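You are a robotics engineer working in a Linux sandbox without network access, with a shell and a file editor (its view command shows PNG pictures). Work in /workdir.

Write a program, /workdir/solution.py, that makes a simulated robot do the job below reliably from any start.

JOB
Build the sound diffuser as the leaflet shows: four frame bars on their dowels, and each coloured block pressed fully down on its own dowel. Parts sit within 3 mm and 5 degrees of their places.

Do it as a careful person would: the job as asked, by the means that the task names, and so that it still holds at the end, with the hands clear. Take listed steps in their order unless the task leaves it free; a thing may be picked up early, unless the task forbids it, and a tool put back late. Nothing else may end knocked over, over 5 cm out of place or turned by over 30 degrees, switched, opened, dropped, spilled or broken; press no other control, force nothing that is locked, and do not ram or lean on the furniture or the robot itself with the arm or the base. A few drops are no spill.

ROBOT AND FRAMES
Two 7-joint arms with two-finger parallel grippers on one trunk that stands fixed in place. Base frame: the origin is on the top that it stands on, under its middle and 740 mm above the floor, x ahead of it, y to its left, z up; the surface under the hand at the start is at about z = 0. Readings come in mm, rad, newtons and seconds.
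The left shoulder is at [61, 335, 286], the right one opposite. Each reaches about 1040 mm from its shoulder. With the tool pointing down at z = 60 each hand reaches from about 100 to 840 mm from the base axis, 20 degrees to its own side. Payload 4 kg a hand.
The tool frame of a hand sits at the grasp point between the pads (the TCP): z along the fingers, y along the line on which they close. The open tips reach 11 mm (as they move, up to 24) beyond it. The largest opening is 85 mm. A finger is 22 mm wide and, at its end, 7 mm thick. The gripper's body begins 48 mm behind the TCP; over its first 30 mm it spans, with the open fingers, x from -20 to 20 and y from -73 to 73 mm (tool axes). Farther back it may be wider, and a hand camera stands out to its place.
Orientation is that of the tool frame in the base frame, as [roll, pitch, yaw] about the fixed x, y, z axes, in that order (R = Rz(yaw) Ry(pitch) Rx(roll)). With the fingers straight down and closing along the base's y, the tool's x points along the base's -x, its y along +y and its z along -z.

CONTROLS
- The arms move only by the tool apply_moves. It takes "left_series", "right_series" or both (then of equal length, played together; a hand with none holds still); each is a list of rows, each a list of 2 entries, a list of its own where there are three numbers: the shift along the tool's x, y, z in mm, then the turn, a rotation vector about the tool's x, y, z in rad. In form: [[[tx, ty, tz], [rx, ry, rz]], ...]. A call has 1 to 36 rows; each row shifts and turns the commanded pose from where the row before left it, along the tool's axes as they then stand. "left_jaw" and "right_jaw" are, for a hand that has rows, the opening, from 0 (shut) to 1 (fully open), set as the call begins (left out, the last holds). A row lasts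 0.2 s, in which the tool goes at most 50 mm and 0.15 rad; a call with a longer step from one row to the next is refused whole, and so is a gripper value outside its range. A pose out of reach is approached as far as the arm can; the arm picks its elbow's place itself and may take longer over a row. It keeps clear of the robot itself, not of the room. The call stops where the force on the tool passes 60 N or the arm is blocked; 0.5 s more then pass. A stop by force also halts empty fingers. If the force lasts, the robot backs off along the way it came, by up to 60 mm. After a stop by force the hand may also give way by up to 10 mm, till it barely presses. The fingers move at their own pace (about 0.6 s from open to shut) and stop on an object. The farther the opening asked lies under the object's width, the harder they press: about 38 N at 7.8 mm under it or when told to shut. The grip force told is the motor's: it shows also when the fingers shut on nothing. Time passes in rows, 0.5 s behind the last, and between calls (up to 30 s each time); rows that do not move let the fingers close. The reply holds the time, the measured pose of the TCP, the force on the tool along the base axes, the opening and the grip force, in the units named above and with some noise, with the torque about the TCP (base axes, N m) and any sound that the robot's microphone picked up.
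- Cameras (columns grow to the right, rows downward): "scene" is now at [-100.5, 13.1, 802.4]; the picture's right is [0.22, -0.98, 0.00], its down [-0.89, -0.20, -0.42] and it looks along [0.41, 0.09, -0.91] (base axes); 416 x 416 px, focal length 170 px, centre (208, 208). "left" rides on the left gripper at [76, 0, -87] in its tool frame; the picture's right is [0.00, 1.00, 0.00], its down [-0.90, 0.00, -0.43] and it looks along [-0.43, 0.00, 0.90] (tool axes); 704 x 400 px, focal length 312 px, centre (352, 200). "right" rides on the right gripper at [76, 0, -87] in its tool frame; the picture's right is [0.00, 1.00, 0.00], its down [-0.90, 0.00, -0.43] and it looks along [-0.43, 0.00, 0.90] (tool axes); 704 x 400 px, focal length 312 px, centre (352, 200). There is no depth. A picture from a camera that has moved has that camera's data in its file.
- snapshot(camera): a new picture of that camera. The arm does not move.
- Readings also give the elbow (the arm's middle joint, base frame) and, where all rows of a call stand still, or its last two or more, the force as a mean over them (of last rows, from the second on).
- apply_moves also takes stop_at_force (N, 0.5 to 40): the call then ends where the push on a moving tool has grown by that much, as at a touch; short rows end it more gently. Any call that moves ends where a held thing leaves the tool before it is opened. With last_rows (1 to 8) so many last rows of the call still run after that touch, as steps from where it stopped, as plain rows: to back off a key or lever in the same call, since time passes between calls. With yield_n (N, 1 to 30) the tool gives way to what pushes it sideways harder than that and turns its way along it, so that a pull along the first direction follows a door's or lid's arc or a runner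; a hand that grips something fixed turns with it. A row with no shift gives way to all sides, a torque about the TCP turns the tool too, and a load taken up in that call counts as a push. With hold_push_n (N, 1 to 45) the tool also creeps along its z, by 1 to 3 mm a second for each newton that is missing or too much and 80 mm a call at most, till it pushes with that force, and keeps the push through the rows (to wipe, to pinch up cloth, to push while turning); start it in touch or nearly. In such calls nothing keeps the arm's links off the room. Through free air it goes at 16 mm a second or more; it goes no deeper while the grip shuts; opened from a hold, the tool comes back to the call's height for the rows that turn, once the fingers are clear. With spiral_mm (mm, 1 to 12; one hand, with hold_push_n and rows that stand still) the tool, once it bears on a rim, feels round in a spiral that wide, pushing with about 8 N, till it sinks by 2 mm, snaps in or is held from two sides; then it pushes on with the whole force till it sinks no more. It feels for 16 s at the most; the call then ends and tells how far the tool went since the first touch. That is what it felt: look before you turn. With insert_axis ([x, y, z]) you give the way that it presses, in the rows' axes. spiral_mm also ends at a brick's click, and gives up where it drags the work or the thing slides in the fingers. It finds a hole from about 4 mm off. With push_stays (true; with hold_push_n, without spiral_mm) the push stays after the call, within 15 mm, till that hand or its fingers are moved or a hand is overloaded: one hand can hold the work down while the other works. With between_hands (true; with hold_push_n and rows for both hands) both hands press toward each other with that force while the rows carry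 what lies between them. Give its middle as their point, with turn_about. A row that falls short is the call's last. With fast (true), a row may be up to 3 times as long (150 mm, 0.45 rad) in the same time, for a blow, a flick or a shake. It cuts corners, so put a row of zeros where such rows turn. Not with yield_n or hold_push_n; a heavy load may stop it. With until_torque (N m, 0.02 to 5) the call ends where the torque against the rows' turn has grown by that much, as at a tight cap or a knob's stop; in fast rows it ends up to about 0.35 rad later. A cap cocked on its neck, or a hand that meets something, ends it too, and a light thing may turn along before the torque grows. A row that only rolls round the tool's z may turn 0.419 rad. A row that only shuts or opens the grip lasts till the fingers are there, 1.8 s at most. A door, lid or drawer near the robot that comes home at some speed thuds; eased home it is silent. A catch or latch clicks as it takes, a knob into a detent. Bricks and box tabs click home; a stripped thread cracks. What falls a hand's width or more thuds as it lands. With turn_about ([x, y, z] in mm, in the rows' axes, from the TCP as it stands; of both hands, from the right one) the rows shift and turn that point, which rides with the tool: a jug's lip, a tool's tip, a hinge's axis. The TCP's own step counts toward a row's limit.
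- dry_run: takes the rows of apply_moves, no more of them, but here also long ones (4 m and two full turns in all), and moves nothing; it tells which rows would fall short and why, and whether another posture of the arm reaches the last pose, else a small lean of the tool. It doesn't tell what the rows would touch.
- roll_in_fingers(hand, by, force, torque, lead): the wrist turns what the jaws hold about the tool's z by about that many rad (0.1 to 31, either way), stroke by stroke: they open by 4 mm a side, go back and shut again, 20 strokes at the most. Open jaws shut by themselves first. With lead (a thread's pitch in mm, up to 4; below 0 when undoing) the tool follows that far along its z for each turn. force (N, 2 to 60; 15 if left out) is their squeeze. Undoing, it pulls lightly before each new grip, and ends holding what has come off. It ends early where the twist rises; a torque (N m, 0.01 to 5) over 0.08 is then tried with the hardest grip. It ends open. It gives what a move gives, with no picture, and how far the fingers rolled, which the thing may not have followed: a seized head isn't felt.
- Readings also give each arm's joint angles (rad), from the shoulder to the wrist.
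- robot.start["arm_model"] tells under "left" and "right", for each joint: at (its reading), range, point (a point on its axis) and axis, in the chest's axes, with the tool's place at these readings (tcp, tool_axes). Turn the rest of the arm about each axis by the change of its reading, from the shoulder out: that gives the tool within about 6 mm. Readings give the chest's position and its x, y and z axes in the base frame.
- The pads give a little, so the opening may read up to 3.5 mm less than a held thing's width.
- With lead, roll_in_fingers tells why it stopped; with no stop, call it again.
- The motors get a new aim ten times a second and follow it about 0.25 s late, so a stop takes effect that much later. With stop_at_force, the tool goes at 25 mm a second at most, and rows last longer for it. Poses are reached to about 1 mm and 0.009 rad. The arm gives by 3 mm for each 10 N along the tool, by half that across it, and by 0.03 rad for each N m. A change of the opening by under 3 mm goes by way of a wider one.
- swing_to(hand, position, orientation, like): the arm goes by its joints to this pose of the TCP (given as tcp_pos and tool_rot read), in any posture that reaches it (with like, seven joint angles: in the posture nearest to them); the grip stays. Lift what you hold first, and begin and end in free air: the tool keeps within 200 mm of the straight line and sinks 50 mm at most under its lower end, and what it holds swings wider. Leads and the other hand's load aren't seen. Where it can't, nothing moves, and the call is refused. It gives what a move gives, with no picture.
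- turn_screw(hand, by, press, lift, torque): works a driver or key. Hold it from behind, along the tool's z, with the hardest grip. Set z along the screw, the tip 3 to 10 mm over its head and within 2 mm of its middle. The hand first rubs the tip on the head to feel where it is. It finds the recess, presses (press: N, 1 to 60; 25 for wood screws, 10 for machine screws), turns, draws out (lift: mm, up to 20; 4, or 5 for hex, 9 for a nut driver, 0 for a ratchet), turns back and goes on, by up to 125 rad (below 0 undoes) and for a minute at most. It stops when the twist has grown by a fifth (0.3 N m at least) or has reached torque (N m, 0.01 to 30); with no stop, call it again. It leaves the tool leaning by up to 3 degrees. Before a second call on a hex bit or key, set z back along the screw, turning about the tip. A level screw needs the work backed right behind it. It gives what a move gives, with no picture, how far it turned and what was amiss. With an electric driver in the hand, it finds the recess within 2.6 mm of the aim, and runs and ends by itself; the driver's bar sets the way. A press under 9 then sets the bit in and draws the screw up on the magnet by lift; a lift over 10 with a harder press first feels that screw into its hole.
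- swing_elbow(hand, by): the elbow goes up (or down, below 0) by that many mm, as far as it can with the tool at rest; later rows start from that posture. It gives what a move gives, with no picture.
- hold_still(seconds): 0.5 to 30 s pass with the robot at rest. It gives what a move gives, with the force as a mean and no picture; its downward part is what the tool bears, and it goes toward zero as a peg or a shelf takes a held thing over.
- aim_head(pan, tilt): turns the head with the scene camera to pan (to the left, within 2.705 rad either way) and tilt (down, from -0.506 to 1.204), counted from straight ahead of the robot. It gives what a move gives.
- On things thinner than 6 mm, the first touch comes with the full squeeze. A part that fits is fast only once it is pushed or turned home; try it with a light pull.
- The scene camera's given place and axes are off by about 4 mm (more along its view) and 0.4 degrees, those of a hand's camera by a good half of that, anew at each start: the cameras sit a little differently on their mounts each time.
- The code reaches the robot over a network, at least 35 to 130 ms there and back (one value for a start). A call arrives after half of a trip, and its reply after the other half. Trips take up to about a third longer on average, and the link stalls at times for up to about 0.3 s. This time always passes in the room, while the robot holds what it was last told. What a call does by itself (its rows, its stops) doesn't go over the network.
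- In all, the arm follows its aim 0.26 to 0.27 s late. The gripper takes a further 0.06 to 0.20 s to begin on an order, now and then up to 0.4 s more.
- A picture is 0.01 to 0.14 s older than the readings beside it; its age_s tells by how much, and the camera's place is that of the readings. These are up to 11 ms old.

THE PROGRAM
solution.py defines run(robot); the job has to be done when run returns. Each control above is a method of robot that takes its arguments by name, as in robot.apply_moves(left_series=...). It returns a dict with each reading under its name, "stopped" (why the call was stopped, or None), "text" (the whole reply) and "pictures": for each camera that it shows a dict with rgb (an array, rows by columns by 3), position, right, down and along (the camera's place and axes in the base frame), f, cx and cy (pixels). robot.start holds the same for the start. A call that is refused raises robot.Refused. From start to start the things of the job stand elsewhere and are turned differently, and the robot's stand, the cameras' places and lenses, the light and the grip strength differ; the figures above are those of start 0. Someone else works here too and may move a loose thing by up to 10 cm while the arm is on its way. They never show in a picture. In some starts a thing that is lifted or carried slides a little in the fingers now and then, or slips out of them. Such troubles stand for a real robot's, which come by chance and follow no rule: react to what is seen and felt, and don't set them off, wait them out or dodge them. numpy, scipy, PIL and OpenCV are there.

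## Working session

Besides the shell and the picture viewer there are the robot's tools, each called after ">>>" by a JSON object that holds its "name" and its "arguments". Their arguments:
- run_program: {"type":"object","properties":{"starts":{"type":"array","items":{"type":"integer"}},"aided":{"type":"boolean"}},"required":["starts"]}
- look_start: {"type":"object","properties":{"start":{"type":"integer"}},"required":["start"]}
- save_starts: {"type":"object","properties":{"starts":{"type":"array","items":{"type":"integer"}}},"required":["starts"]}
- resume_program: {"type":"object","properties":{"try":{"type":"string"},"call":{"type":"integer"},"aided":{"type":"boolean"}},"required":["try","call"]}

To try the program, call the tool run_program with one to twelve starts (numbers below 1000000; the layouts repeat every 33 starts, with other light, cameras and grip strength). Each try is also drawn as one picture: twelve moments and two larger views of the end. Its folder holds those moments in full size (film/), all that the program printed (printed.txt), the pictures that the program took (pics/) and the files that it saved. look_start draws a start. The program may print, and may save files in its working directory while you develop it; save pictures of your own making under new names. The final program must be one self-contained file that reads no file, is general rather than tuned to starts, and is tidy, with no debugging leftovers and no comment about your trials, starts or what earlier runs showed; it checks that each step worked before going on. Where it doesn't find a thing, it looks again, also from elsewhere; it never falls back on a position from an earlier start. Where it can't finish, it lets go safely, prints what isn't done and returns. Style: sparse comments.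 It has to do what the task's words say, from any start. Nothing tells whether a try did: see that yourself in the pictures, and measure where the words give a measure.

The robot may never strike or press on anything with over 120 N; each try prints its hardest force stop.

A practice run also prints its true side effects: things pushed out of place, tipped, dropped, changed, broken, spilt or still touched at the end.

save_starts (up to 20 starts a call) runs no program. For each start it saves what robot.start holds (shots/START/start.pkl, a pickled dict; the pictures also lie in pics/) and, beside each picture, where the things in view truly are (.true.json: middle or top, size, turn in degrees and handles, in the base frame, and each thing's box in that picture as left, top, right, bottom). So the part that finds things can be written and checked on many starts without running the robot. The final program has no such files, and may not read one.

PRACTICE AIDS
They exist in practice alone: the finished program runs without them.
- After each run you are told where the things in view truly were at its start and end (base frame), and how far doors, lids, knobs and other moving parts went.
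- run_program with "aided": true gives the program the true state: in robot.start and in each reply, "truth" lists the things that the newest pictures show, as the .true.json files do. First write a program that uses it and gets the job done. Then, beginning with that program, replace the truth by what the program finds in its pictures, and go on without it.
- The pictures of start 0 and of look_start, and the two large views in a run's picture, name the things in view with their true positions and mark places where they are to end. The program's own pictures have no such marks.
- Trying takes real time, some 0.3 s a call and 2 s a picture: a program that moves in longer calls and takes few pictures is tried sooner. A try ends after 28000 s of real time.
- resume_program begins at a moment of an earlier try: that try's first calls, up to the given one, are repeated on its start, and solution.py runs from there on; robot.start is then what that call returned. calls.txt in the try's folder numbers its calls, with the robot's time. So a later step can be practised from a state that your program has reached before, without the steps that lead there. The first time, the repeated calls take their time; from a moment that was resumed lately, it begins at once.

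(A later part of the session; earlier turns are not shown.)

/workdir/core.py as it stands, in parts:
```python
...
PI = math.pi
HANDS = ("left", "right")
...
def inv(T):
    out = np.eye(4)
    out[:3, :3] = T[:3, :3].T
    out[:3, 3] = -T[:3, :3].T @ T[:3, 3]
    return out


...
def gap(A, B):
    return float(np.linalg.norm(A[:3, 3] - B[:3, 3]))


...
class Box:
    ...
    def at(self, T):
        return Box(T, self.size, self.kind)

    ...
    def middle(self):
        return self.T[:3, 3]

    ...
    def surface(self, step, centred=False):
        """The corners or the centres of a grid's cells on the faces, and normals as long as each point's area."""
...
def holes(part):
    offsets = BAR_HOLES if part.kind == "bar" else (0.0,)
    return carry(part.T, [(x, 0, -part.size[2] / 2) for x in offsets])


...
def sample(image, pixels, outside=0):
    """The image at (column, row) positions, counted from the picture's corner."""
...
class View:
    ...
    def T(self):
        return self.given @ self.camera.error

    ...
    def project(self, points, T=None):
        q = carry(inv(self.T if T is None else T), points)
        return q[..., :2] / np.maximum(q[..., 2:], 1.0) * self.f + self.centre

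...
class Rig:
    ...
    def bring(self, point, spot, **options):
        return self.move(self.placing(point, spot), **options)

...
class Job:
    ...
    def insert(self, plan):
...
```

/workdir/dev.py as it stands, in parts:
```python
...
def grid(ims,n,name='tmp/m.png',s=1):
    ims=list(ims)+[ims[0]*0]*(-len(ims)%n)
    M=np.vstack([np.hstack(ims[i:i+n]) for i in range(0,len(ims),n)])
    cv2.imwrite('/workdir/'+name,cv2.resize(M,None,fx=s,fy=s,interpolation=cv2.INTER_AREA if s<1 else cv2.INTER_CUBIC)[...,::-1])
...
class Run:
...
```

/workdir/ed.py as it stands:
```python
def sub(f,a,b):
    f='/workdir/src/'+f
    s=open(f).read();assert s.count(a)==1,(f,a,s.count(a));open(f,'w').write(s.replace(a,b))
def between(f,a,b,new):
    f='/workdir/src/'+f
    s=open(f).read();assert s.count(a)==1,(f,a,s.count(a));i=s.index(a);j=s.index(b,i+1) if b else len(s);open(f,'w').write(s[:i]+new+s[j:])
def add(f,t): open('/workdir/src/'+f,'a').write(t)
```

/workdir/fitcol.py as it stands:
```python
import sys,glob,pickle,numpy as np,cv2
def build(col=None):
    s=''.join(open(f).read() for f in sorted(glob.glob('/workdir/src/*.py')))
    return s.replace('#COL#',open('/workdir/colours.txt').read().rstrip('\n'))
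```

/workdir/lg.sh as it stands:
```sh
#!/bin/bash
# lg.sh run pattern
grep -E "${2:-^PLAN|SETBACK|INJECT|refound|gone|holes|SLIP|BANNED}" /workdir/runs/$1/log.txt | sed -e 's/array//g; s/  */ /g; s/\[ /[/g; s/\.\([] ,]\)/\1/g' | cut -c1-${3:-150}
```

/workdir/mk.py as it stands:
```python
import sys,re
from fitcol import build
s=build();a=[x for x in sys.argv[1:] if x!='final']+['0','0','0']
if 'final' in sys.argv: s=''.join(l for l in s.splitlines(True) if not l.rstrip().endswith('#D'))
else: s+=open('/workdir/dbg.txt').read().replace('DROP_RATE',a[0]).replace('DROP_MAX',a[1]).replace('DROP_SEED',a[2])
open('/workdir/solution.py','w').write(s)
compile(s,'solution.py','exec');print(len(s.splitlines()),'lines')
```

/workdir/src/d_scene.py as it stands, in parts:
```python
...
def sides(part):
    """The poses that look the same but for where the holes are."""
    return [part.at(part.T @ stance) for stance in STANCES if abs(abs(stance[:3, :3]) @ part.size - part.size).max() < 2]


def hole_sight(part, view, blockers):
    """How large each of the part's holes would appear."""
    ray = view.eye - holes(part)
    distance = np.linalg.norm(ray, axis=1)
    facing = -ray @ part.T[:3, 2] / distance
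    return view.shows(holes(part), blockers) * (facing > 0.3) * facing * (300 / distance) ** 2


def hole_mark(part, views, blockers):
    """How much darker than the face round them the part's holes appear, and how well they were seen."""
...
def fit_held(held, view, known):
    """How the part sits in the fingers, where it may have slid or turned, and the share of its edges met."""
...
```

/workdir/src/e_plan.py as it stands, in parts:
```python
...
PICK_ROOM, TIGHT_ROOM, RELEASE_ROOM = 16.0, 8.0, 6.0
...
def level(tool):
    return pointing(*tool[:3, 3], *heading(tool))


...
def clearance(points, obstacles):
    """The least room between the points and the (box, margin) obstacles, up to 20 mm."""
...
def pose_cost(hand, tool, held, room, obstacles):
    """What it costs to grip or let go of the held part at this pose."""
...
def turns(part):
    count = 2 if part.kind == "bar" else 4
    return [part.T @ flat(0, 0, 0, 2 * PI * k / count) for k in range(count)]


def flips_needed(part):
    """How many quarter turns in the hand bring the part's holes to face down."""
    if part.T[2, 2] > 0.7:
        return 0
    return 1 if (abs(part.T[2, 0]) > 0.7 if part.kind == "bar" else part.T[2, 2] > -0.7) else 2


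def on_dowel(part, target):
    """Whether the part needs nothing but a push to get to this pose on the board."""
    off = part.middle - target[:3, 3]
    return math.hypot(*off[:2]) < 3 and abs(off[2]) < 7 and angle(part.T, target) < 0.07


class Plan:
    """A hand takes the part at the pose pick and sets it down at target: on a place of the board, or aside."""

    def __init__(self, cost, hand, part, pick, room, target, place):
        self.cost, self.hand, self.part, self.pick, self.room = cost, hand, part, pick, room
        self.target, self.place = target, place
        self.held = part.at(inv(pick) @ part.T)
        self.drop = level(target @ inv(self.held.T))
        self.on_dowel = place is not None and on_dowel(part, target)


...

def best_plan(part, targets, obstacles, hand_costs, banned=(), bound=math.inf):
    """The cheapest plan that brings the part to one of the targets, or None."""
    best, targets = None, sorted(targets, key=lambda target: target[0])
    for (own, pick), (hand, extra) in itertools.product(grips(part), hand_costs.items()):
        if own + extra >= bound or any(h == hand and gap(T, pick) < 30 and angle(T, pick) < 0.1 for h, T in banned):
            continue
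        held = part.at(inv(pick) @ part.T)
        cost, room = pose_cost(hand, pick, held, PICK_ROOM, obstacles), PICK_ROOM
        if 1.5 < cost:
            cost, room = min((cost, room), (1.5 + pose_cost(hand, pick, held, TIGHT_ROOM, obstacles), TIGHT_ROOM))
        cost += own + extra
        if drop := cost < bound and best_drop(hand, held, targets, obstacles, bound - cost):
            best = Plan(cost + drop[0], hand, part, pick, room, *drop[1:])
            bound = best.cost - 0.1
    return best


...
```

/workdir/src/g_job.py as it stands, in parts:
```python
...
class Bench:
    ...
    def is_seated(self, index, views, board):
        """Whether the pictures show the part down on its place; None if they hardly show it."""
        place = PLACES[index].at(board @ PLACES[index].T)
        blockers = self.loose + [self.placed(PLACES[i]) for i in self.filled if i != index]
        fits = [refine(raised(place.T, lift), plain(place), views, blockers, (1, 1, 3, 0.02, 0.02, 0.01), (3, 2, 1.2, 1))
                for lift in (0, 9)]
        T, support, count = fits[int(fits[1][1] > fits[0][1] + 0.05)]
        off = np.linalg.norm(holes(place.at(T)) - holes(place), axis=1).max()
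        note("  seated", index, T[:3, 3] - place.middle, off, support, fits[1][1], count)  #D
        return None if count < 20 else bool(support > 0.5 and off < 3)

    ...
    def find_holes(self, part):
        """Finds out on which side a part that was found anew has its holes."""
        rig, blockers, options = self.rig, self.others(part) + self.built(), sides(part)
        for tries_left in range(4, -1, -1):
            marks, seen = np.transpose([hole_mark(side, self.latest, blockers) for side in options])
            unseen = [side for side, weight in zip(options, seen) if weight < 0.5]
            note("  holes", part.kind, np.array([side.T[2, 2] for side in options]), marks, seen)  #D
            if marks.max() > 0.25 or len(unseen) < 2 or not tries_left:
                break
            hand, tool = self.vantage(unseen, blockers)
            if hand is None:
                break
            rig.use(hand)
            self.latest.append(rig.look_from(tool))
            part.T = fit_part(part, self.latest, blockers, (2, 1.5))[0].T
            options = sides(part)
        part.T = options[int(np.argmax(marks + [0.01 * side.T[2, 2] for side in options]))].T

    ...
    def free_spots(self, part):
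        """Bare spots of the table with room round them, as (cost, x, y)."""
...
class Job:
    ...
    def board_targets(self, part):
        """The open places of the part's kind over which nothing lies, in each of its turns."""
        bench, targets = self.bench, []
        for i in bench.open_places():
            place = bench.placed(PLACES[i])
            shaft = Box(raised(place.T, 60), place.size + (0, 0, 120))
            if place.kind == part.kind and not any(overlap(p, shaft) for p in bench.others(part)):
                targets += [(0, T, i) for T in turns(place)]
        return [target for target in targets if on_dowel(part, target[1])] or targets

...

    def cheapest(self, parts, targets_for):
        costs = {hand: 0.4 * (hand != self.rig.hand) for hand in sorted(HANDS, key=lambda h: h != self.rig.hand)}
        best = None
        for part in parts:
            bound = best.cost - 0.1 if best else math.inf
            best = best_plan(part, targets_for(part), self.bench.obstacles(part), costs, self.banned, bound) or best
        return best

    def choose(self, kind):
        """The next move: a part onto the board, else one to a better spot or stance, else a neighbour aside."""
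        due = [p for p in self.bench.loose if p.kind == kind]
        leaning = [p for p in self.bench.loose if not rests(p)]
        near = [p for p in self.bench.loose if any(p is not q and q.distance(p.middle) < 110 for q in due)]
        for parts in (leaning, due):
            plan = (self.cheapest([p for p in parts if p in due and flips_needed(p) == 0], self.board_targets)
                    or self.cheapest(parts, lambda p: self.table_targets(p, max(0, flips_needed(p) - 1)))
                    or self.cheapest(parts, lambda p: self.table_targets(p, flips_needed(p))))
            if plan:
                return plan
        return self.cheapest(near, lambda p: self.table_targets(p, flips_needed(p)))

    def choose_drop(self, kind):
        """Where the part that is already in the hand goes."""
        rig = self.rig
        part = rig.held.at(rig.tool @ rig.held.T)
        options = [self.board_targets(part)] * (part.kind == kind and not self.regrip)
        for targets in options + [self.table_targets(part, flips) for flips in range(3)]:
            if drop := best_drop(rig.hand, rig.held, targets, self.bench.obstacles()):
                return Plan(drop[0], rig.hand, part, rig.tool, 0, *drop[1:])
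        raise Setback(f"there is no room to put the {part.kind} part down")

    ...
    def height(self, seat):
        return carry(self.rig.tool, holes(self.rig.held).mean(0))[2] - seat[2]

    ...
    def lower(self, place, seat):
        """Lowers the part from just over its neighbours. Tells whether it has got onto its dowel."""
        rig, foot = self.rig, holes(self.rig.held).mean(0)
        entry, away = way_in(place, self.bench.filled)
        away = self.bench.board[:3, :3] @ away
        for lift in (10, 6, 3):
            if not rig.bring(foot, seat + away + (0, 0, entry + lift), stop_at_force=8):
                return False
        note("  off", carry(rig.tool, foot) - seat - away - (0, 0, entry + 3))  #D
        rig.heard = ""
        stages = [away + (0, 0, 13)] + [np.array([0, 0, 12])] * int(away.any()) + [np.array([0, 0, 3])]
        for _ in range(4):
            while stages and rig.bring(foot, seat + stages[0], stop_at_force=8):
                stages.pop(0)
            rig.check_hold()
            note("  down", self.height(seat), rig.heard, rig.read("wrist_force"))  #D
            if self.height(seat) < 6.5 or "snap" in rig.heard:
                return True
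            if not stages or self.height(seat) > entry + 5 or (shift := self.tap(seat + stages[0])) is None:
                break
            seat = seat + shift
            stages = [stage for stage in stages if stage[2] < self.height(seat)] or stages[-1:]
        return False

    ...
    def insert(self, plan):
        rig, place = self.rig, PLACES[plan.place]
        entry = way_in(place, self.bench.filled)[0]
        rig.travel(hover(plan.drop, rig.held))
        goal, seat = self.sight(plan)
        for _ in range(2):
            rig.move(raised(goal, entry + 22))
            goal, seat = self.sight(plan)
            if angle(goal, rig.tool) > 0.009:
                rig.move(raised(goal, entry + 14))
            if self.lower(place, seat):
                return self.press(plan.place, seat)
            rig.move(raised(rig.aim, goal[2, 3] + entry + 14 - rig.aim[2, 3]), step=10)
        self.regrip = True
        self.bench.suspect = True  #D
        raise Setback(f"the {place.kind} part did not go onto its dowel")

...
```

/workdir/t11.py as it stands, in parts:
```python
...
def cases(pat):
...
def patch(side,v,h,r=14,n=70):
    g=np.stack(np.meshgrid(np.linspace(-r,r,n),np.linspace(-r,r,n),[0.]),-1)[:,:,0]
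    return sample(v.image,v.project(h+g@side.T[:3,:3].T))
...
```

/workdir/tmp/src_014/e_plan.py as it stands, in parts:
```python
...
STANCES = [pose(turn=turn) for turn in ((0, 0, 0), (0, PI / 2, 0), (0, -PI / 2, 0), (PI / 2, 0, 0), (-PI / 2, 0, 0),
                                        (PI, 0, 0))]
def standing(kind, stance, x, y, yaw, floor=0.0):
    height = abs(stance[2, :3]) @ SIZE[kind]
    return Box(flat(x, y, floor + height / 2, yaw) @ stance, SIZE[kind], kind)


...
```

```bash
cd /workdir && cat > tmp/e1.py <<'EOF'
import sys;sys.path.insert(0,'/workdir')
from ed import *
between('d_scene.py','def hole_mark(','def fit_held(','''def hole_mark(part, views, blockers):
    """How much more the shade varies at the part's holes than beside them, and how well they were seen."""
    along = np.arange(-12, 12.1, 0.5)
    strip = np.stack(np.meshgrid(along, np.arange(-3.5, 3.6, 0.5), [0.0]), -1)[:, :, 0] @ part.T[:3, :3].T
    centre, flanks = abs(along) < 4.5, abs(along) >= 7
    marks, weights = [], []
    for view in views:
        for hole, weight in zip(holes(part), hole_sight(part, view, blockers)):
            shade = np.log(sample(view.image, view.project(hole + strip)).mean(-1) + 8).T
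            shade -= np.vander(along, 2) @ np.polyfit(along[flanks], shade[flanks], 1)
            marks.append(np.sqrt(np.mean(shade[centre] ** 2)) - np.sqrt(np.mean(shade[flanks] ** 2)))
            weights.append(weight)
    return np.average([0.06, *marks], weights=[0.15, *weights]), sum(weights)


''')
EOF
python tmp/e1.py
cat > t12.py <<'EOF'
from t11 import *
for pat in sys.argv[1:]:
    for R,pic,p,nx in cases(pat):
        V=[R[i] for i in range(pic-3,pic+2)]
        bl=[q for q in nx.loose if q is not p]+nx.built
        print(pat,pic,p.kind,p.middle.round(),[(round(s.T[2,2]),np.round(hole_mark(s,V,bl),2)) for s in sides(p)])
EOF
python t12.py 015_start11 015_start14; ./lg.sh 015_start11 'holes|PLAN|SETBACK|INJECT' 130 | head -70
```

```text
015_start11 29 bar [ 459. -339.    9.] [(0, array([0.06, 0.97])), (-1, array([0.01, 9.15])), (1, array([0.06, 0.  ])), (0, array([0.02, 0.94]))]
015_start11 49 bar [395. 289.   9.] [(0, array([0.02, 0.75])), (-1, array([0.03, 6.09])), (1, array([0.06, 0.  ])), (0, array([0.13, 0.78]))]
015_start11 76 bar [273. 319.   9.] [(0, array([0.31, 0.99])), (1, array([0.06, 0.  ])), (-1, array([-0.07, 11.84])), (0, array([0.02, 1.02]))]
015_start11 95 bar [188. 419.   9.] [(0, array([0.02, 1.08])), (1, array([0.06, 0.  ])), (-1, array([0.01, 6.78])), (0, array([0.02, 0.72]))]
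015_start14 42 white [191. 144.  18.] [(1, array([0.06, 0.  ])), (0, array([0.03, 1.03])), (0, array([0.02, 0.81])), (0, array([0.02, 0.34])), (0, array([0.12, 0.86])), (-1, array([0.01, 5.19]))]
015_start14 55 white [238. 119.  18.] [(1, array([0.06, 0.  ])), (0, array([0.04, 0.44])), (0, array([0.03, 0.85])), (0, array([0.01, 1.04])), (0, array([0.01, 0.79])), (-1, array([0.03, 4.36]))]
015_start14 73 orange [ 464. -348.   18.] [(0, array([0.42, 1.13])), (0, array([0.06, 0.  ]))]
015_start14 99 teal [418. -46.  65.] [(1, array([0.06, 0.  ])), (-1, array([0.01, 6.78]))]
015_start14 116 teal [ 336. -196.   18.] [(0, array([0.06, 0.  ])), (0, array([0.01, 0.83]))]
015_start14 142 black [320. 175.  55.] [(1, array([0.06, 0.  ])), (-1, array([0.04, 6.98]))]
PLAN bar left [346 347 9] 0 [409 -0 29] 1.6 (-3.1, -0.15) (1.57, -0.15) [0.6 0 23.7] 16.0 
PLAN bar right [356 -351 9] 1 [315 74 29] 2.5 (-3.12, -0.15) (0.0, -0.15) [13.45 0 21.75] 16.0 
SETBACK the bar part has slid too far in the fingers
PLAN bar right [337 68 263] None [457 -340 9] 0.7 (2.43, 0.0) (3.14, -0.06) [13.54 -0.32 27.4 ] 0 
 holes bar [1 0 0 -1] [0.1 0.1 0.1 -0.01] [0 0 0 2.86]
 holes bar [1 0 0 -1] [0.1 0.12 0.1 -0.01] [0 0.97 0 4.94]
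 holes bar [1 0 0 -1] [0.1 0.11 0.08 -0.01] [0 0.97 0.94 6.58]
PLAN bar right [366 266 9] 1 [316 75 29] 2.5 (3.0, 0.15) (3.14, 0.15) [-13.45 0 21.75] 16.0 
PLAN bar left [185 -311 9] 3 [334 -94 29] 4.1 (1.75, 0.15) (-3.14, 0.15) [37.96 -0 29.53] 16.0 
PLAN bar right [459 -339 9] None [199 368 84] 6.7 (3.14, -0.8) (-0.79, 0.77) [11.93 0 16.45] 16.0 
PLAN bar left [198 370 84] None [274 -322 9] 9.2 (-2.35, -1.0) (2.36, 0.57) [65.21 -0 64.37] 16.0 
INJECT 16 37 [455.48 189.37 298.09]
SETBACK the bar part slipped out
 holes bar [1 0 0 -1] [0.1 0.11 0.1 0.01] [0 0.75 0 1.45]
 holes bar [1 0 0 -1] [0.1 0.12 0.04 0.01] [0 0.75 0.78 3.66]
PLAN bar right [395 289 9] None [274 -322 84] 7.1 (2.76, 0.45) (1.57, -1.12) [-1.74 0 24.84] 16.0 
SETBACK the bar part is not where it was
PLAN bar right [272 -320 84] None [271 320 84] 0.7 (-1.57, 0.3) (-2.36, 0.3) [-20.54 -0 77.39] 16.0 
PLAN bar right [270 321 84] None [205 365 9] 6.2 (2.34, -1.15) (-0.79, 0.42) [70.74 0 54.9 ] 16.0 
PLAN bar right [202 365 9] 2 [240 -19 29] 1.9 (2.35, -0.3) (-1.57, -0.3) [1.18 0 24.31] 16.0 
SETBACK the bar part did not go onto its dowel
PLAN bar right [243 -14 266] None [274 320 9] 0.5 (2.5, 0.0) (2.36, -0.3) [1.18 -0.03 24.53] 0 
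 holes bar [1 0 0 -1] [0.1 0.1 0.1 0 ] [0 0 0 2.92]
 holes bar [1 0 0 -1] [0.1 0.1 0.23 -0.01] [0 0 0.99 5.17]
 holes bar [1 0 0 -1] [0.1 0.1 0.22 -0.01] [0 1.02 0.99 6.69]
PLAN bar right [273 319 9] None [274 -322 84] 4.4 (-0.78, 0.45) (1.57, -1.12) [-1.74 0 24.84] 16.0 
PLAN bar right [274 -320 84] None [274 320 84] 0.7 (1.57, 0.3) (-2.36, 0.3) [-20.54 -0 77.39] 16.0 
PLAN bar right [273 321 84] None [199 368 9] 6.2 (2.34, -1.15) (-0.79, 0.42) [70.74 0 54.9 ] 16.0 
PLAN bar right [198 368 9] 2 [241 -15 29] 2.0 (2.36, -0.3) (-1.58, -0.3) [1.18 0 24.31] 16.0 
SETBACK the fingers met something on the way down
 holes bar [1 0 0 -1] [0.1 0.1 0.1 0.02] [0 0 0 1.77]
 holes bar [1 0 0 -1] [0.1 0.05 0.1 0.01] [0 0.72 0 3.34]
 holes bar [1 0 0 -1] [0.1 0.05 0.15 0 ] [0 0.72 1.08 4.97]
PLAN bar right [188 419 9] None [274 -322 84] 4.5 (-0.83, 0.6) (1.57, -0.97) [-2.26 0 25.29] 16.0 
PLAN bar right [276 -331 84] None [457 -340 84] 0.8 (2.81, 0.0) (-3.14, -0.0) [-0 0 78.99] 16.0 
PLAN bar right [453 -339 84] None [274 -322 84] 0.1 (3.1, 0.0) (3.14, -0.0) [-0 0 78.99] 16.0 
```

```bash
cd /workdir && cat > t12.py <<'EOF'
from t11 import *
rows=[]
for pat in sys.argv[1:]:
    for R,pic,p,nx in cases(pat):
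        V=[R[i] for i in range(pic-3,pic+2)]
        bl=[q for q in nx.loose if q is not p]+nx.built
        row=[]
        for k,s in enumerate(sides(p)):
            if abs(s.T[2,2])>.7:continue
            for v in V:
                for h,w in zip(holes(s),hole_sight(s,v,bl)):
                    if w>.1:
                        along = np.arange(-12, 12.1, 0.5)
                        strip = np.stack(np.meshgrid(along, np.arange(-3.5, 3.6, 0.5), [0.0]), -1)[:, :, 0] @ s.T[:3, :3].T
                        centre, flanks = abs(along) < 4.5, abs(along) >= 7
                        shade = np.log(sample(v.image, v.project(h + strip)).mean(-1) + 8).T
                        shade -= np.vander(along, 2) @ np.polyfit(along[flanks], shade[flanks], 1)
                        m=np.sqrt(np.mean(shade[centre] ** 2)) - np.sqrt(np.mean(shade[flanks] ** 2))
                        im=patch(s,v,h,n=90);im=np.uint8(np.clip(im*150/im.mean((0,1)).max(),0,255));cv2.putText(im,f'{pic} s{k} w{w:.1f}',(2,10),0,.35,(0,255,0));cv2.putText(im,f'{m:.2f}',(2,85),0,.45,(255,0,0));row.append(im)
        if row:rows+=(row+[row[0]*0]*10)[:10]
grid(rows,10,s=1.25)
EOF
python t12.py 015_start11 015_start14
```

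```text
(no output)
```

View /workdir/tmp/m.png

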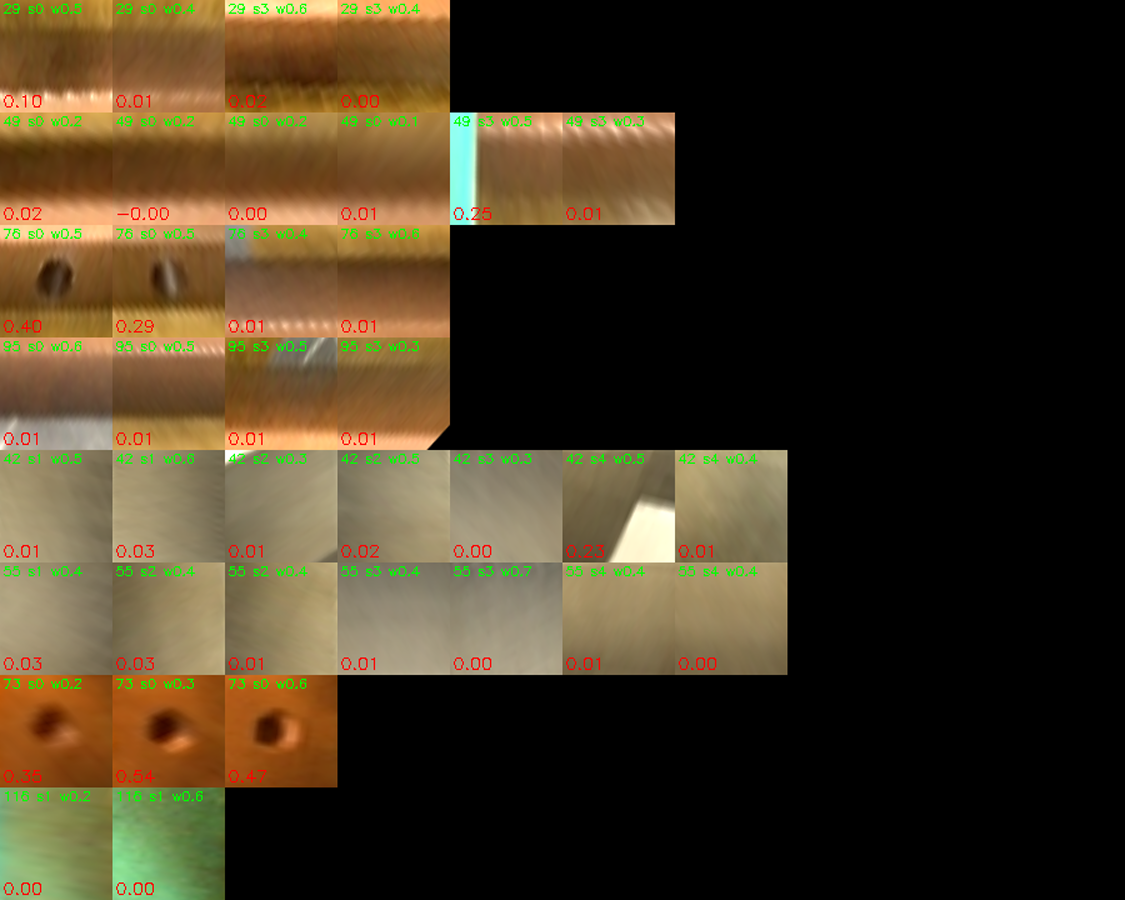

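```bash
cd /workdir && cat > tmp/e1.py <<'EOF'
import sys;sys.path.insert(0,'/workdir')
from ed import *
between('d_scene.py','def hole_mark(','def fit_held(','''def hole_mark(part, views, blockers):
    """How far the shades at the part's holes lie outside those of the face round them, and how well they were seen."""
    spokes = np.array([(math.cos(a), math.sin(a), 0) for a in np.arange(24) * PI / 12]) @ part.T[:3, :3].T
    marks, weights = [], []
    for view in views:
        for hole, weight in zip(holes(part), hole_sight(part, view, blockers)):
            rings = hole + np.multiply.outer((1, 2, 3, 6.5), spokes)
            shade = np.log(sample(view.image, view.project(rings)).mean(-1) + 8)
            marks.append(np.sqrt(np.mean((shade[:3] - shade[:3].clip(shade[3].min(), shade[3].max())) ** 2)))
            weights.append(weight)
    return np.average([0.04, *marks], weights=[0.15, *weights]), sum(weights)


''')
EOF
python tmp/e1.py
cat > t12.py <<'EOF'
from t11 import *
rows=[]
for pat in sys.argv[1:]:
    for R,pic,p,nx in cases(pat):
        V=[R[i] for i in range(pic-3,pic+2)]
        bl=[q for q in nx.loose if q is not p]+nx.built
        print(pat,pic,p.kind,p.middle.round(),[(round(s.T[2,2]),np.round(hole_mark(s,V,bl),3).tolist()) for s in sides(p)])
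EOF
python t12.py 015_start11 015_start14; ./lg.sh 015_start14 'tap|down|PLAN|SETBACK|INJECT|off' 150 | tail -50
```

```text
015_start11 29 bar [ 459. -339.    9.] [(0, [0.028, 0.97]), (-1, [0.002, 9.147]), (1, [0.04, 0.0]), (0, [0.006, 0.935])]
015_start11 49 bar [395. 289.   9.] [(0, [0.007, 0.75]), (-1, [0.001, 6.092]), (1, [0.04, 0.0]), (0, [0.006, 0.777])]
015_start11 76 bar [273. 319.   9.] [(0, [0.178, 0.99]), (1, [0.04, 0.0]), (-1, [0.001, 11.843]), (0, [0.005, 1.023])]
015_start11 95 bar [188. 419.   9.] [(0, [0.007, 1.076]), (1, [0.04, 0.0]), (-1, [0.001, 6.781]), (0, [0.007, 0.721])]
015_start14 42 white [191. 144.  18.] [(1, [0.04, 0.0]), (0, [0.005, 1.03]), (0, [0.006, 0.813]), (0, [0.012, 0.34]), (0, [0.009, 0.86]), (-1, [0.001, 5.193])]
015_start14 55 white [238. 119.  18.] [(1, [0.04, 0.0]), (0, [0.01, 0.442]), (0, [0.006, 0.849]), (0, [0.005, 1.037]), (0, [0.006, 0.794]), (-1, [0.004, 4.363])]
015_start14 73 orange [ 464. -348.   18.] [(0, [0.28, 1.132]), (0, [0.04, 0.0])]
015_start14 99 teal [418. -46.  65.] [(1, [0.04, 0.0]), (-1, [0.001, 6.781])]
015_start14 116 teal [ 336. -196.   18.] [(0, [0.04, 0.0]), (0, [0.006, 0.826])]
015_start14 142 black [320. 175.  55.] [(1, [0.04, 0.0]), (-1, [0.001, 6.983])]
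PLAN orange right [464 -349 18] None [223 164 30] 5.2 (-1.67, 0.6) (0.0, -0.97) [6.49 0 28.74] 16.0 
PLAN orange right [227 164 30] 10 [308 -88 50] 0.0 (-1.58, 0.0) (-1.52, -0.0) [0 0 23.71] 16.0 
 off [-0.23 0.1 0.23]
 down 33.23 [0.4, -0.3, 0.2]
 tap [0 0 0] -5.7 [0.5, -0.1, 0.0]
 down 2.83 [0.9, 0.6, -0.8]
PLAN teal right [459 137 42] 11 [419 -45 62] 0.0 (-0.66, 0.0) (-1.52, -0.0) [0 0 36.21] 16.0 
INJECT 16 17 [418.67 -45.23 220.75]
SETBACK the teal part slipped out
PLAN teal right [418 -46 65] 11 [418 -45 62] 0.1 (-1.51, -0.02) (-1.52, -0.0) [0 0 36.21] 16.0 ON DOWEL
PLAN teal right [217 -24 42] 12 [379 -10 62] 0.0 (-1.51, 0.0) (-3.09, -0.0) [0 0 36.21] 16.0 
 off [0.34 0.06 0.15]
 down 2.56 [0.6, -2.2, -0.4]
PLAN teal right [369 135 42] 13 [340 26 62] 0.0 (-1.72, 0.0) (-3.09, -0.0) [0 0 36.21] 16.0 
 off [0.66 0.72 -0.38]
 down 7.12 [-0.5, -1.4, 6.9]
 off [-0.03 0.63 -0.31]
 down 7.19 [-0.4, -0.5, 0.1]
 tap [0 0 0] -0.1 [-0.2, -0.9, 7.8]
 tap [2 0 0] -0.09 [-2.8, -0.8, 9.3]
 tap [-1 1.73 0 ] -0.3 [0.0, -2.4, 7.4]
 tap [-1 -1.73 0 ] -0.5 [0.3, 2.3, 5.4]
 tap [1 1.73 0 ] 0.6 [-1.6, -1.9, 9.4]
 tap [-2 0 0] -3.8 [1.9, 1.0, 0.5]
 down 3.39 [4.0, 0.6, -2.2]
PLAN teal right [346 213 42] 14 [346 -86 62] 0.9 (-1.52, 0.0) (-3.09, -0.0) [0 0 52.21] 16.0 
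INJECT 14 15 [345.71 -85.73 236.56]
SETBACK the teal part slipped out
PLAN teal left [336 -196 18] None [226 164 42] 4.1 (0.9, 0.6) (1.57, -0.97) [-4.23 0 21.4 ] 16.0 
PLAN teal left [222 163 42] 14 [345 -86 62] 1.0 (3.13, -0.15) (0.05, -0.15) [5.38 0 52.56] 16.0 
 off [-0.82 0.13 -0.15]
 down 2.74 [1.0, -2.8, 0.7]
PLAN black left [431 206 55] 15 [414 30 75] 0.0 (2.52, 0.0) (1.62, -0.0) [0 0 48.71] 16.0 
 off [-0.7 -0.08 -0.19]
 down 3.62 [0.5, 0.6, -0.5]
PLAN black left [208 -93 55] 16 [382 -84 75] 0.0 (-0.17, 0.0) (-3.09, -0.0) [0 0 48.71] 16.0 
 off [0.01 -0.7 0.09]
 down 2.69 [0.4, 0.8, -0.8]
PLAN black right [515 -310 55] 17 [341 -11 75] 1.2 (-1.56, 0.0) (-3.09, -0.0) [0 0 64.71] 16.0 
 off [0.59 0.46 -0.14]
 down 7.76 [-1.3, -0.8, 6.1]
 off [0.59 -0.34 -0.14]
 down 6.96 [-0.3, -1.7, 5.3]
SETBACK the black part did not go onto its dowel
PLAN black right [341 -12 227] None [322 173 55] 0.0 (2.29, 0.0) (-1.57, -0.0) [-0.72 0.43 65.38] 0 
PLAN black right [320 175 55] 17 [341 -11 75] 0.8 (-1.57, 0.0) (-3.09, -0.0) [0 0 64.71] 16.0 
 off [-0.14 0.41 0.39]
 down 7.29 [-0.2, 0.4, -0.3]
 tap [0 0 0] -6.6 [-0.5, -0.7, -0.2]
 down 1.5 [0.8, -1.5, -0.8]
```

```bash
cd /workdir && cat > tmp/e1.py <<'EOF'
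import sys;sys.path.insert(0,'/workdir')
from ed import *
sub('g_job.py','marks.max() > 0.25','marks.max() > 0.1')
sub('g_job.py','[0.01 * side.T[2, 2] for side in options]','[0.003 * side.T[2, 2] for side in options]')
sub('g_job.py','support > 0.5 and off < 3)','support > 0.5 and off < 4.5)')
sub('g_job.py','        self.bench.suspect = True  #D\n','')
sub('g_job.py','''            while stages and rig.bring(foot, seat + stages[0], stop_at_force=8):''','''            while rig.bring(foot, seat + stages[0], stop_at_force=8) and len(stages) > 1:''')
sub('g_job.py','''            if not stages or self.height(seat) > entry + 5''','''            if self.height(seat) > entry + 5''')
between('e_plan.py','class Plan:','def best_plan(','''class Target:
    """A pose in which a part may be set down: on a place of the board, or aside if it passes a check."""

    def __init__(self, T, place=None, cost=0.0, check=None):
        self.T, self.place, self.cost, self.check = T, place, cost, check

    @functools.cached_property
    def usable(self):
        return self.check is None or self.check(self.T)


class Plan:
    """A hand takes the part at the pose pick and sets it down at the target."""

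    def __init__(self, cost, hand, part, pick, room, target):
        self.cost, self.hand, self.part, self.pick, self.room = cost, hand, part, pick, room
        self.target, self.place = target.T, target.place
        self.held = part.at(inv(pick) @ part.T)
        self.drop = level(target.T @ inv(self.held.T))
        self.on_dowel = target.place is not None and on_dowel(part, target.T)


def best_drop(hand, held, targets, obstacles, bound=math.inf):
    """The cheapest of the targets for a held part, with its cost, or None."""
    best, back = None, inv(held.T)
    for target in targets:
        tool = target.T @ back
        if target.cost < bound and abs(tool[2, 1]) < 0.4 and tool[2, 2] < -0.3:
            cost = target.cost + pose_cost(hand, level(tool), held, RELEASE_ROOM, obstacles)
            if cost < bound and target.usable:
                best, bound = (cost, target), cost - 0.1
    return best


''')
sub('e_plan.py','sorted(targets, key=lambda target: target[0])','sorted(targets, key=lambda target: target.cost)')
sub('e_plan.py','room, *drop[1:])','room, drop[1])')
between('g_job.py','                targets += [(0, T, i) for T in turns(place)]','    def cheapest(','''                targets += [Target(T, i) for T in turns(place)]
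        return [target for target in targets if on_dowel(part, target.T)] or targets

    def table_targets(self, part, flips, look_ahead=True):
        """Poses on free spots from which the part needs that many flips."""
        targets, obstacles = [], [(box, 8) for box, _ in self.bench.obstacles(part)[1:]]
        check = functools.partial(self.leads_on, part) if look_ahead else None
        for (cost, x, y), stance, yaw in itertools.product(self.bench.free_spots(part), STANCES, np.arange(8) * PI / 4):
            aside = standing(part.kind, stance, x, y, yaw)
            if flips_needed(aside) == flips and (flips < flips_needed(part) or gap(aside.T, part.T) > 50):
                if clearance(aside.surface(15)[0], obstacles) > 0:
                    targets.append(Target(aside.T, None, cost, check))
        return targets

    def leads_on(self, part, T):
        """Whether the part, once it stands at T, can be brought a step nearer to the board."""
        flips = flips_needed(part.at(T))
        targets = self.table_targets(part, flips - 1, False) if flips else self.board_targets(part)
        return best_plan(part.at(T), targets, self.bench.obstacles(part), dict.fromkeys(HANDS, 0)) is not None

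''')
sub('g_job.py','''        return self.cheapest(near, lambda p: self.table_targets(p, flips_needed(p)))''','''        return self.cheapest(near, lambda p: self.table_targets(p, flips_needed(p), False))''')
sub('g_job.py','''        for targets in options + [self.table_targets(part, flips) for flips in range(3)]:
            if drop := best_drop(rig.hand, rig.held, targets, self.bench.obstacles()):
                return Plan(drop[0], rig.hand, part, rig.tool, 0, *drop[1:])''','''        options += [self.table_targets(part, flips, ahead) for ahead in (True, False) for flips in range(3)]
        for targets in options:
            if drop := best_drop(rig.hand, rig.held, targets, self.bench.obstacles()):
                return Plan(drop[0], rig.hand, part, rig.tool, 0, drop[1])''')
EOF
python tmp/e1.py; python --version
cat > t13.py <<'EOF'
from dev import *
import types
def job_at(R,i):
    v=R[i]
    robot=types.SimpleNamespace(start={})
    j=Job(robot);b=j.bench;j.rig.hand=v.hand
    b.board,b.filled,b.loose,b.leaflets=v.board,list(v.filled),v.loose,v.leaflets
    b.overview=[R[k] for k in range(14)]
    return j
if __name__=='__main__':
    R=Run(sys.argv[1]);j=job_at(R,int(sys.argv[2]));rng=np.random.default_rng(1)
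    for trial in range(int(sys.argv[4])):
        kind=sys.argv[3];p=[q for q in j.bench.loose if q.kind==kind][0];T0=p.T
        j.bench.loose=[q for q in j.bench.loose if q.kind!=kind or q is p]
        while True:
            q=standing(kind,STANCES[rng.choice([3,4,5] if kind=='bar' else [1,2,3,4,5])],rng.uniform(130,520),rng.uniform(-400,450),rng.uniform(0,6.3))
            if clearance(q.surface(9)[0],j.bench.obstacles(p)[1:])>-1:break
        p.T=q.T;t=time.time();out=[];saved=[(o,o.T) for o in j.bench.loose]
        for n in range(8):
            plan=j.choose(kind)
            if not plan:out.append('NONE');break
            out.append(f"{'' if plan.part is p else plan.part.kind}{plan.hand[0]}{flips_needed(plan.part)}>{flips_needed(plan.part.at(plan.target))}({plan.cost:.1f})");plan.part.T=plan.target
            if plan.place is not None:break
        print(q.middle.round(),out,round(time.time()-t))
        for o,T in saved:o.T=T
EOF
python t13.py 015_start11 15 bar 8 & python t13.py 015_start14 75 teal 8; wait
```

```text
Python 3.13.15
[ 344. -377.   18.] ['r1>0(3.6)', 'r0>0(0.0)'] 3
[ 307. -286.   18.] ['l1>0(4.1)', 'r0>0(0.0)'] 2
[ 209. -177.   18.] ['l1>1(0.8)', 'l1>0(4.1)', 'r0>0(0.0)'] 7
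[319. 434.  18.] ['l1>0(4.0)', 'r0>0(0.2)'] 1
[373. 260.  18.] ['r1>0(4.8)', 'r0>0(0.0)'] 1
[145.  49.  18.] ['l1>1(3.4)', 'r1>0(5.8)', 'r0>0(0.0)'] 5
[154. 145.  42.] ['r2>1(4.3)', 'r1>0(6.5)', 'r0>0(0.0)'] 8
[231. 314.  18.] ['l1>0(4.0)', 'r0>0(0.2)'] 1
[ 501. -277.    9.] ['l2>1(5.3)', 'l1>0(6.8)', 'l0>0(1.7)'] 4
[ 344. -377.    9.] ['l2>1(4.6)', 'l1>0(9.3)', 'l0>0(1.7)'] 5
[ 307. -286.    9.] ['l2>1(7.2)', 'l1>0(6.8)', 'l0>0(1.7)'] 4
[ 209. -177.    9.] ['r2>1(7.7)', 'r1>0(9.5)', 'r0>0(2.4)'] 5
[319. 434.   9.] ['l2>1(4.4)', 'l1>0(9.6)', 'l0>0(1.7)'] 3
[145.  49.   9.] ['r2>1(6.4)', 'r1>0(7.5)', 'r0>0(2.4)'] 5
[231. 314.   9.] ['l2>1(4.4)', 'r1>0(9.3)', 'r0>0(2.4)'] 3
[466. 345.   9.] ['l2>2(1.9)', 'r2>1(4.8)', 'r1>0(9.5)', 'r0>0(2.4)'] 15
```

```bash
cd /workdir && python mk.py 0.25 5 1
```

```text
1704 lines
```

>>> {"name": "run_program", "arguments": {"starts": [11,16,18,19]}}

```text
start 11: the program ran to its end; ended at 1168 s after 678 calls; force stops 0; side effects: none; picture: runs/016_start11/film.png
truly, at the start (base frame, mm): diffuser back board middle [325.0, -10.0, 15.0], turned -90.0 degrees; frame bar middle [367.0, 266.0, 9.0], turned 172.0 degrees; frame bar middle [185.0, -310.0, 9.0], turned -80.0 degrees; frame bar middle [347.0, 348.0, 9.0], turned -177.0 degrees; frame bar middle [357.0, -351.0, 9.0], turned -179.0 degrees; white block middle [106.0, 182.0, 18.0], turned -106.0 degrees; white block middle [126.0, -51.0, 18.0], turned -153.0 degrees; white block middle [186.0, 235.0, 18.0], turned -151.0 degrees; orange block middle [470.0, 36.0, 30.0], turned -177.0 degrees; orange block middle [167.0, 112.0, 30.0], turned 117.0 degrees; orange block middle [465.0, -198.0, 30.0], turned 97.0 degrees; orange block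 middle [455.0, 152.0, 30.0], turned 15.0 degrees; teal block middle [384.0, -271.0, 43.0], turned 42.0 degrees; teal block middle [491.0, 297.0, 43.0], turned 148.0 degrees; teal block middle [142.0, -143.0, 43.0], turned 129.0 degrees; teal block middle [309.0, 200.0, 43.0], turned 63.0 degrees
truly, at the end (base frame, mm): diffuser back board middle [324.0, -8.0, 15.0], turned -91.0 degrees; frame bar middle [316.0, 76.0, 29.0], turned 179.0 degrees; frame bar middle [332.0, -93.0, 29.0], turned -1.0 degrees; frame bar middle [239.0, -16.0, 29.0], turned -91.0 degrees; frame bar middle [409.0, 0.0, 29.0], turned -91.0 degrees; white block middle [344.0, 48.0, 38.0], turned 180.0 degrees; white block middle [268.0, -26.0, 38.0], turned 89.0 degrees; white block middle [380.0, -65.0, 38.0], turned 179.0 degrees; orange block middle [267.0, -64.0, 50.0], turned -91.0 degrees; orange block middle [381.0, 10.0, 50.0], turned -1.0 degrees; orange block middle [305.0, -27.0, 50.0], turned 179.0 degrees; orange block middle [269.0, 49.0, 50.0], turned -1.0 degrees; teal block middle [343.0, 10.0, 63.0], turned -91.0 degrees; teal block middle [305.0, -64.0, 63.0], turned -1.0 degrees; teal block middle [306.0, 48.0, 63.0], turned -1.0 degrees; teal block middle [380.0, -28.0, 63.0], turned -1.0 degrees
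DROP bar bar slipped out; DROP bar bar slipped out; DROP white white slipped out; DROP orange orange slipped out; DROP orange orange slipped out; All parts are fitted.

start 16: the program ran to its end; ended at 1148 s after 689 calls; force stops 0; side effects: none; picture: runs/016_start16/film.png
truly, at the start (base frame, mm): diffuser back board middle [312.0, -99.0, 15.0], turned -83.0 degrees; frame bar middle [309.0, 178.0, 9.0], turned -179.0 degrees; frame bar middle [296.0, -371.0, 9.0], turned 15.0 degrees; frame bar middle [452.0, 158.0, 9.0], turned -79.0 degrees; frame bar middle [26.0, -184.0, 9.0], turned 129.0 degrees; white block middle [160.0, -33.0, 18.0], turned 33.0 degrees; white block middle [196.0, -297.0, 18.0], turned -11.0 degrees; white block middle [109.0, 60.0, 18.0], turned 94.0 degrees; orange block middle [273.0, -285.0, 30.0], turned -94.0 degrees; orange block middle [374.0, 74.0, 30.0], turned -114.0 degrees; orange block middle [441.0, -255.0, 30.0], turned -153.0 degrees; orange block middle [170.0, 129.0, 30.0], turned -76.0 degrees; teal block middle [349.0, -277.0, 43.0], turned 105.0 degrees; teal block middle [285.0, 78.0, 43.0], turned 105.0 degrees; teal block middle [150.0, -111.0, 43.0], turned 68.0 degrees; teal block middle [156.0, 212.0, 43.0], turned 124.0 degrees
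truly, at the end (base frame, mm): diffuser back board middle [315.0, -99.0, 15.0], turned -83.0 degrees; frame bar middle [296.0, -16.0, 29.0], turned -173.0 degrees; frame bar middle [232.0, -118.0, 29.0], turned 96.0 degrees; frame bar middle [398.0, -80.0, 29.0], turned 97.0 degrees; frame bar middle [334.0, -182.0, 29.0], turned -173.0 degrees; white block middle [261.0, -124.0, 38.0], turned -84.0 degrees; white block middle [377.0, -149.0, 38.0], turned 97.0 degrees; white block middle [327.0, -41.0, 38.0], turned 7.0 degrees; orange block middle [265.0, -162.0, 50.0], turned 6.0 degrees; orange block middle [368.0, -74.0, 50.0], turned 97.0 degrees; orange block middle [252.0, -50.0, 50.0], turned 97.0 degrees; orange block middle [298.0, -120.0, 50.0], turned -173.0 degrees; teal block middle [290.0, -46.0, 63.0], turned 6.0 degrees; teal block middle [303.0, -157.0, 63.0], turned -173.0 degrees; teal block middle [373.0, -111.0, 63.0], turned -173.0 degrees; teal block middle [331.0, -78.0, 63.0], turned 97.0 degrees
DROP bar bar slipped out; DROP bar bar slipped out; DROP white white slipped out; DROP white white slipped out; DROP teal teal slipped out; All parts are fitted.

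start 18: the program ran to its end; ended at 1203 s after 696 calls; force stops 0; side effects: none; picture: runs/016_start18/film.png
truly, at the start (base frame, mm): diffuser back board middle [325.0, -10.0, 15.0], turned -90.0 degrees; frame bar middle [259.0, 246.0, 9.0], turned 157.0 degrees; frame bar middle [298.0, -254.0, 9.0], turned -155.0 degrees; frame bar middle [450.0, 335.0, 9.0], turned -158.0 degrees; frame bar middle [286.0, -349.0, 9.0], turned 178.0 degrees; white block middle [462.0, 137.0, 18.0], turned 13.0 degrees; white block middle [385.0, -160.0, 18.0], turned -52.0 degrees; white block middle [430.0, 258.0, 18.0], turned 162.0 degrees; orange block middle [155.0, -203.0, 30.0], turned 156.0 degrees; orange block middle [113.0, 113.0, 30.0], turned -153.0 degrees; orange block middle [78.0, -162.0, 30.0], turned -117.0 degrees; orange block middle [183.0, 69.0, 30.0], turned -167.0 degrees; teal block middle [130.0, -20.0, 43.0], turned -71.0 degrees; teal block middle [117.0, 186.0, 43.0], turned -140.0 degrees; teal block middle [149.0, -109.0, 43.0], turned 14.0 degrees; teal block middle [186.0, 136.0, 43.0], turned 46.0 degrees
truly, at the end (base frame, mm): diffuser back board middle [324.0, -8.0, 15.0], turned -91.0 degrees; frame bar middle [331.0, -93.0, 29.0], turned -1.0 degrees; frame bar middle [239.0, -17.0, 29.0], turned -91.0 degrees; frame bar middle [408.0, 0.0, 29.0], turned 89.0 degrees; frame bar middle [316.0, 76.0, 29.0], turned 179.0 degrees; white block middle [343.0, 48.0, 38.0], turned 179.0 degrees; white block middle [267.0, -26.0, 38.0], turned 179.0 degrees; white block middle [379.0, -65.0, 38.0], turned 89.0 degrees; orange block middle [380.0, 10.0, 50.0], turned -1.0 degrees; orange block middle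 [267.0, -64.0, 50.0], turned 89.0 degrees; orange block middle [305.0, -27.0, 50.0], turned 89.0 degrees; orange block middle [268.0, 49.0, 50.0], turned 179.0 degrees; teal block middle [380.0, -28.0, 63.0], turned -90.0 degrees; teal block middle [306.0, 48.0, 63.0], turned 180.0 degrees; teal block middle [304.0, -64.0, 63.0], turned -91.0 degrees; teal block middle [343.0, 10.0, 63.0], turned -91.0 degrees
DROP bar bar slipped out; bar is not where it was; fingers did not close on bar; bar is not where it was; bar has slid too far in fingers; DROP bar bar slipped out; DROP orange orange slipped out; DROP orange orange slipped out; All parts are fitted.

start 19: the program ran to its end; ended at 1364 s after 763 calls; force stops 0; side effects: none; picture: runs/016_start19/film.png
truly, at the start (base frame, mm): diffuser back board middle [332.0, 175.0, 15.0], turned -88.0 degrees; frame bar middle [367.0, 478.0, 9.0], turned -180.0 degrees; frame bar middle [363.0, -52.0, 9.0], turned -166.0 degrees; frame bar middle [84.0, 410.0, 9.0], turned -6.0 degrees; frame bar middle [417.0, -137.0, 9.0], turned -173.0 degrees; white block middle [233.0, 448.0, 18.0], turned -2.0 degrees; white block middle [139.0, 254.0, 18.0], turned -15.0 degrees; white block middle [331.0, 425.0, 18.0], turned -77.0 degrees; orange block middle [146.0, -103.0, 30.0], turned -176.0 degrees; orange block middle [424.0, 413.0, 30.0], turned 159.0 degrees; orange block middle [373.0, 34.0, 30.0], turned 39.0 degrees; orange block middle [321.0, 535.0, 30.0], turned 141.0 degrees; teal block middle [467.0, 70.0, 43.0], turned -101.0 degrees; teal block middle [288.0, 326.0, 43.0], turned 29.0 degrees; teal block middle [474.0, 273.0, 43.0], turned 80.0 degrees; teal block middle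 [177.0, 326.0, 43.0], turned 51.0 degrees
truly, at the end (base frame, mm): diffuser back board middle [332.0, 174.0, 15.0], turned -88.0 degrees; frame bar middle [344.0, 90.0, 29.0], turned -178.0 degrees; frame bar middle [320.0, 258.0, 29.0], turned -178.0 degrees; frame bar middle [248.0, 162.0, 29.0], turned -88.0 degrees; frame bar middle [416.0, 186.0, 29.0], turned 92.0 degrees; white block middle [276.0, 153.0, 38.0], turned 92.0 degrees; white block middle [390.0, 120.0, 38.0], turned 92.0 degrees; orange block middle [314.0, 155.0, 50.0], turned -88.0 degrees; orange block middle [388.0, 195.0, 50.0], turned 1.0 degrees; orange block middle [278.0, 116.0, 50.0], turned 2.0 degrees; orange block middle [274.0, 228.0, 50.0], turned -88.0 degrees; teal block middle [389.0, 157.0, 63.0], turned -178.0 degrees; teal block middle [311.0, 230.0, 63.0], turned 2.0 degrees; teal block middle [350.0, 193.0, 63.0], turned -178.0 degrees; teal block middle [281.0, 294.0, 18.0], turned -6.0 degrees; black block middle [500.0, -87.0, 55.0], turned -127.0 degrees
bar has slid too far in fingers; DROP bar bar slipped out; teal slipped out; DROP white white slipped out; DROP orange orange slipped out; orange slipped out; DROP orange orange slipped out; orange slipped out; DROP orange orange slipped out; teal slipped out; no teal can be taken; no teal can be taken; no teal can be taken; no teal can be taken; no teal can be taken; no teal can be taken; no teal can be taken; no teal can be taken; no teal can be taken; no teal can be taken; no teal can be taken; no teal can be taken; Stopped: no teal part can be taken
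Not fitted: teal, black, black, black
```

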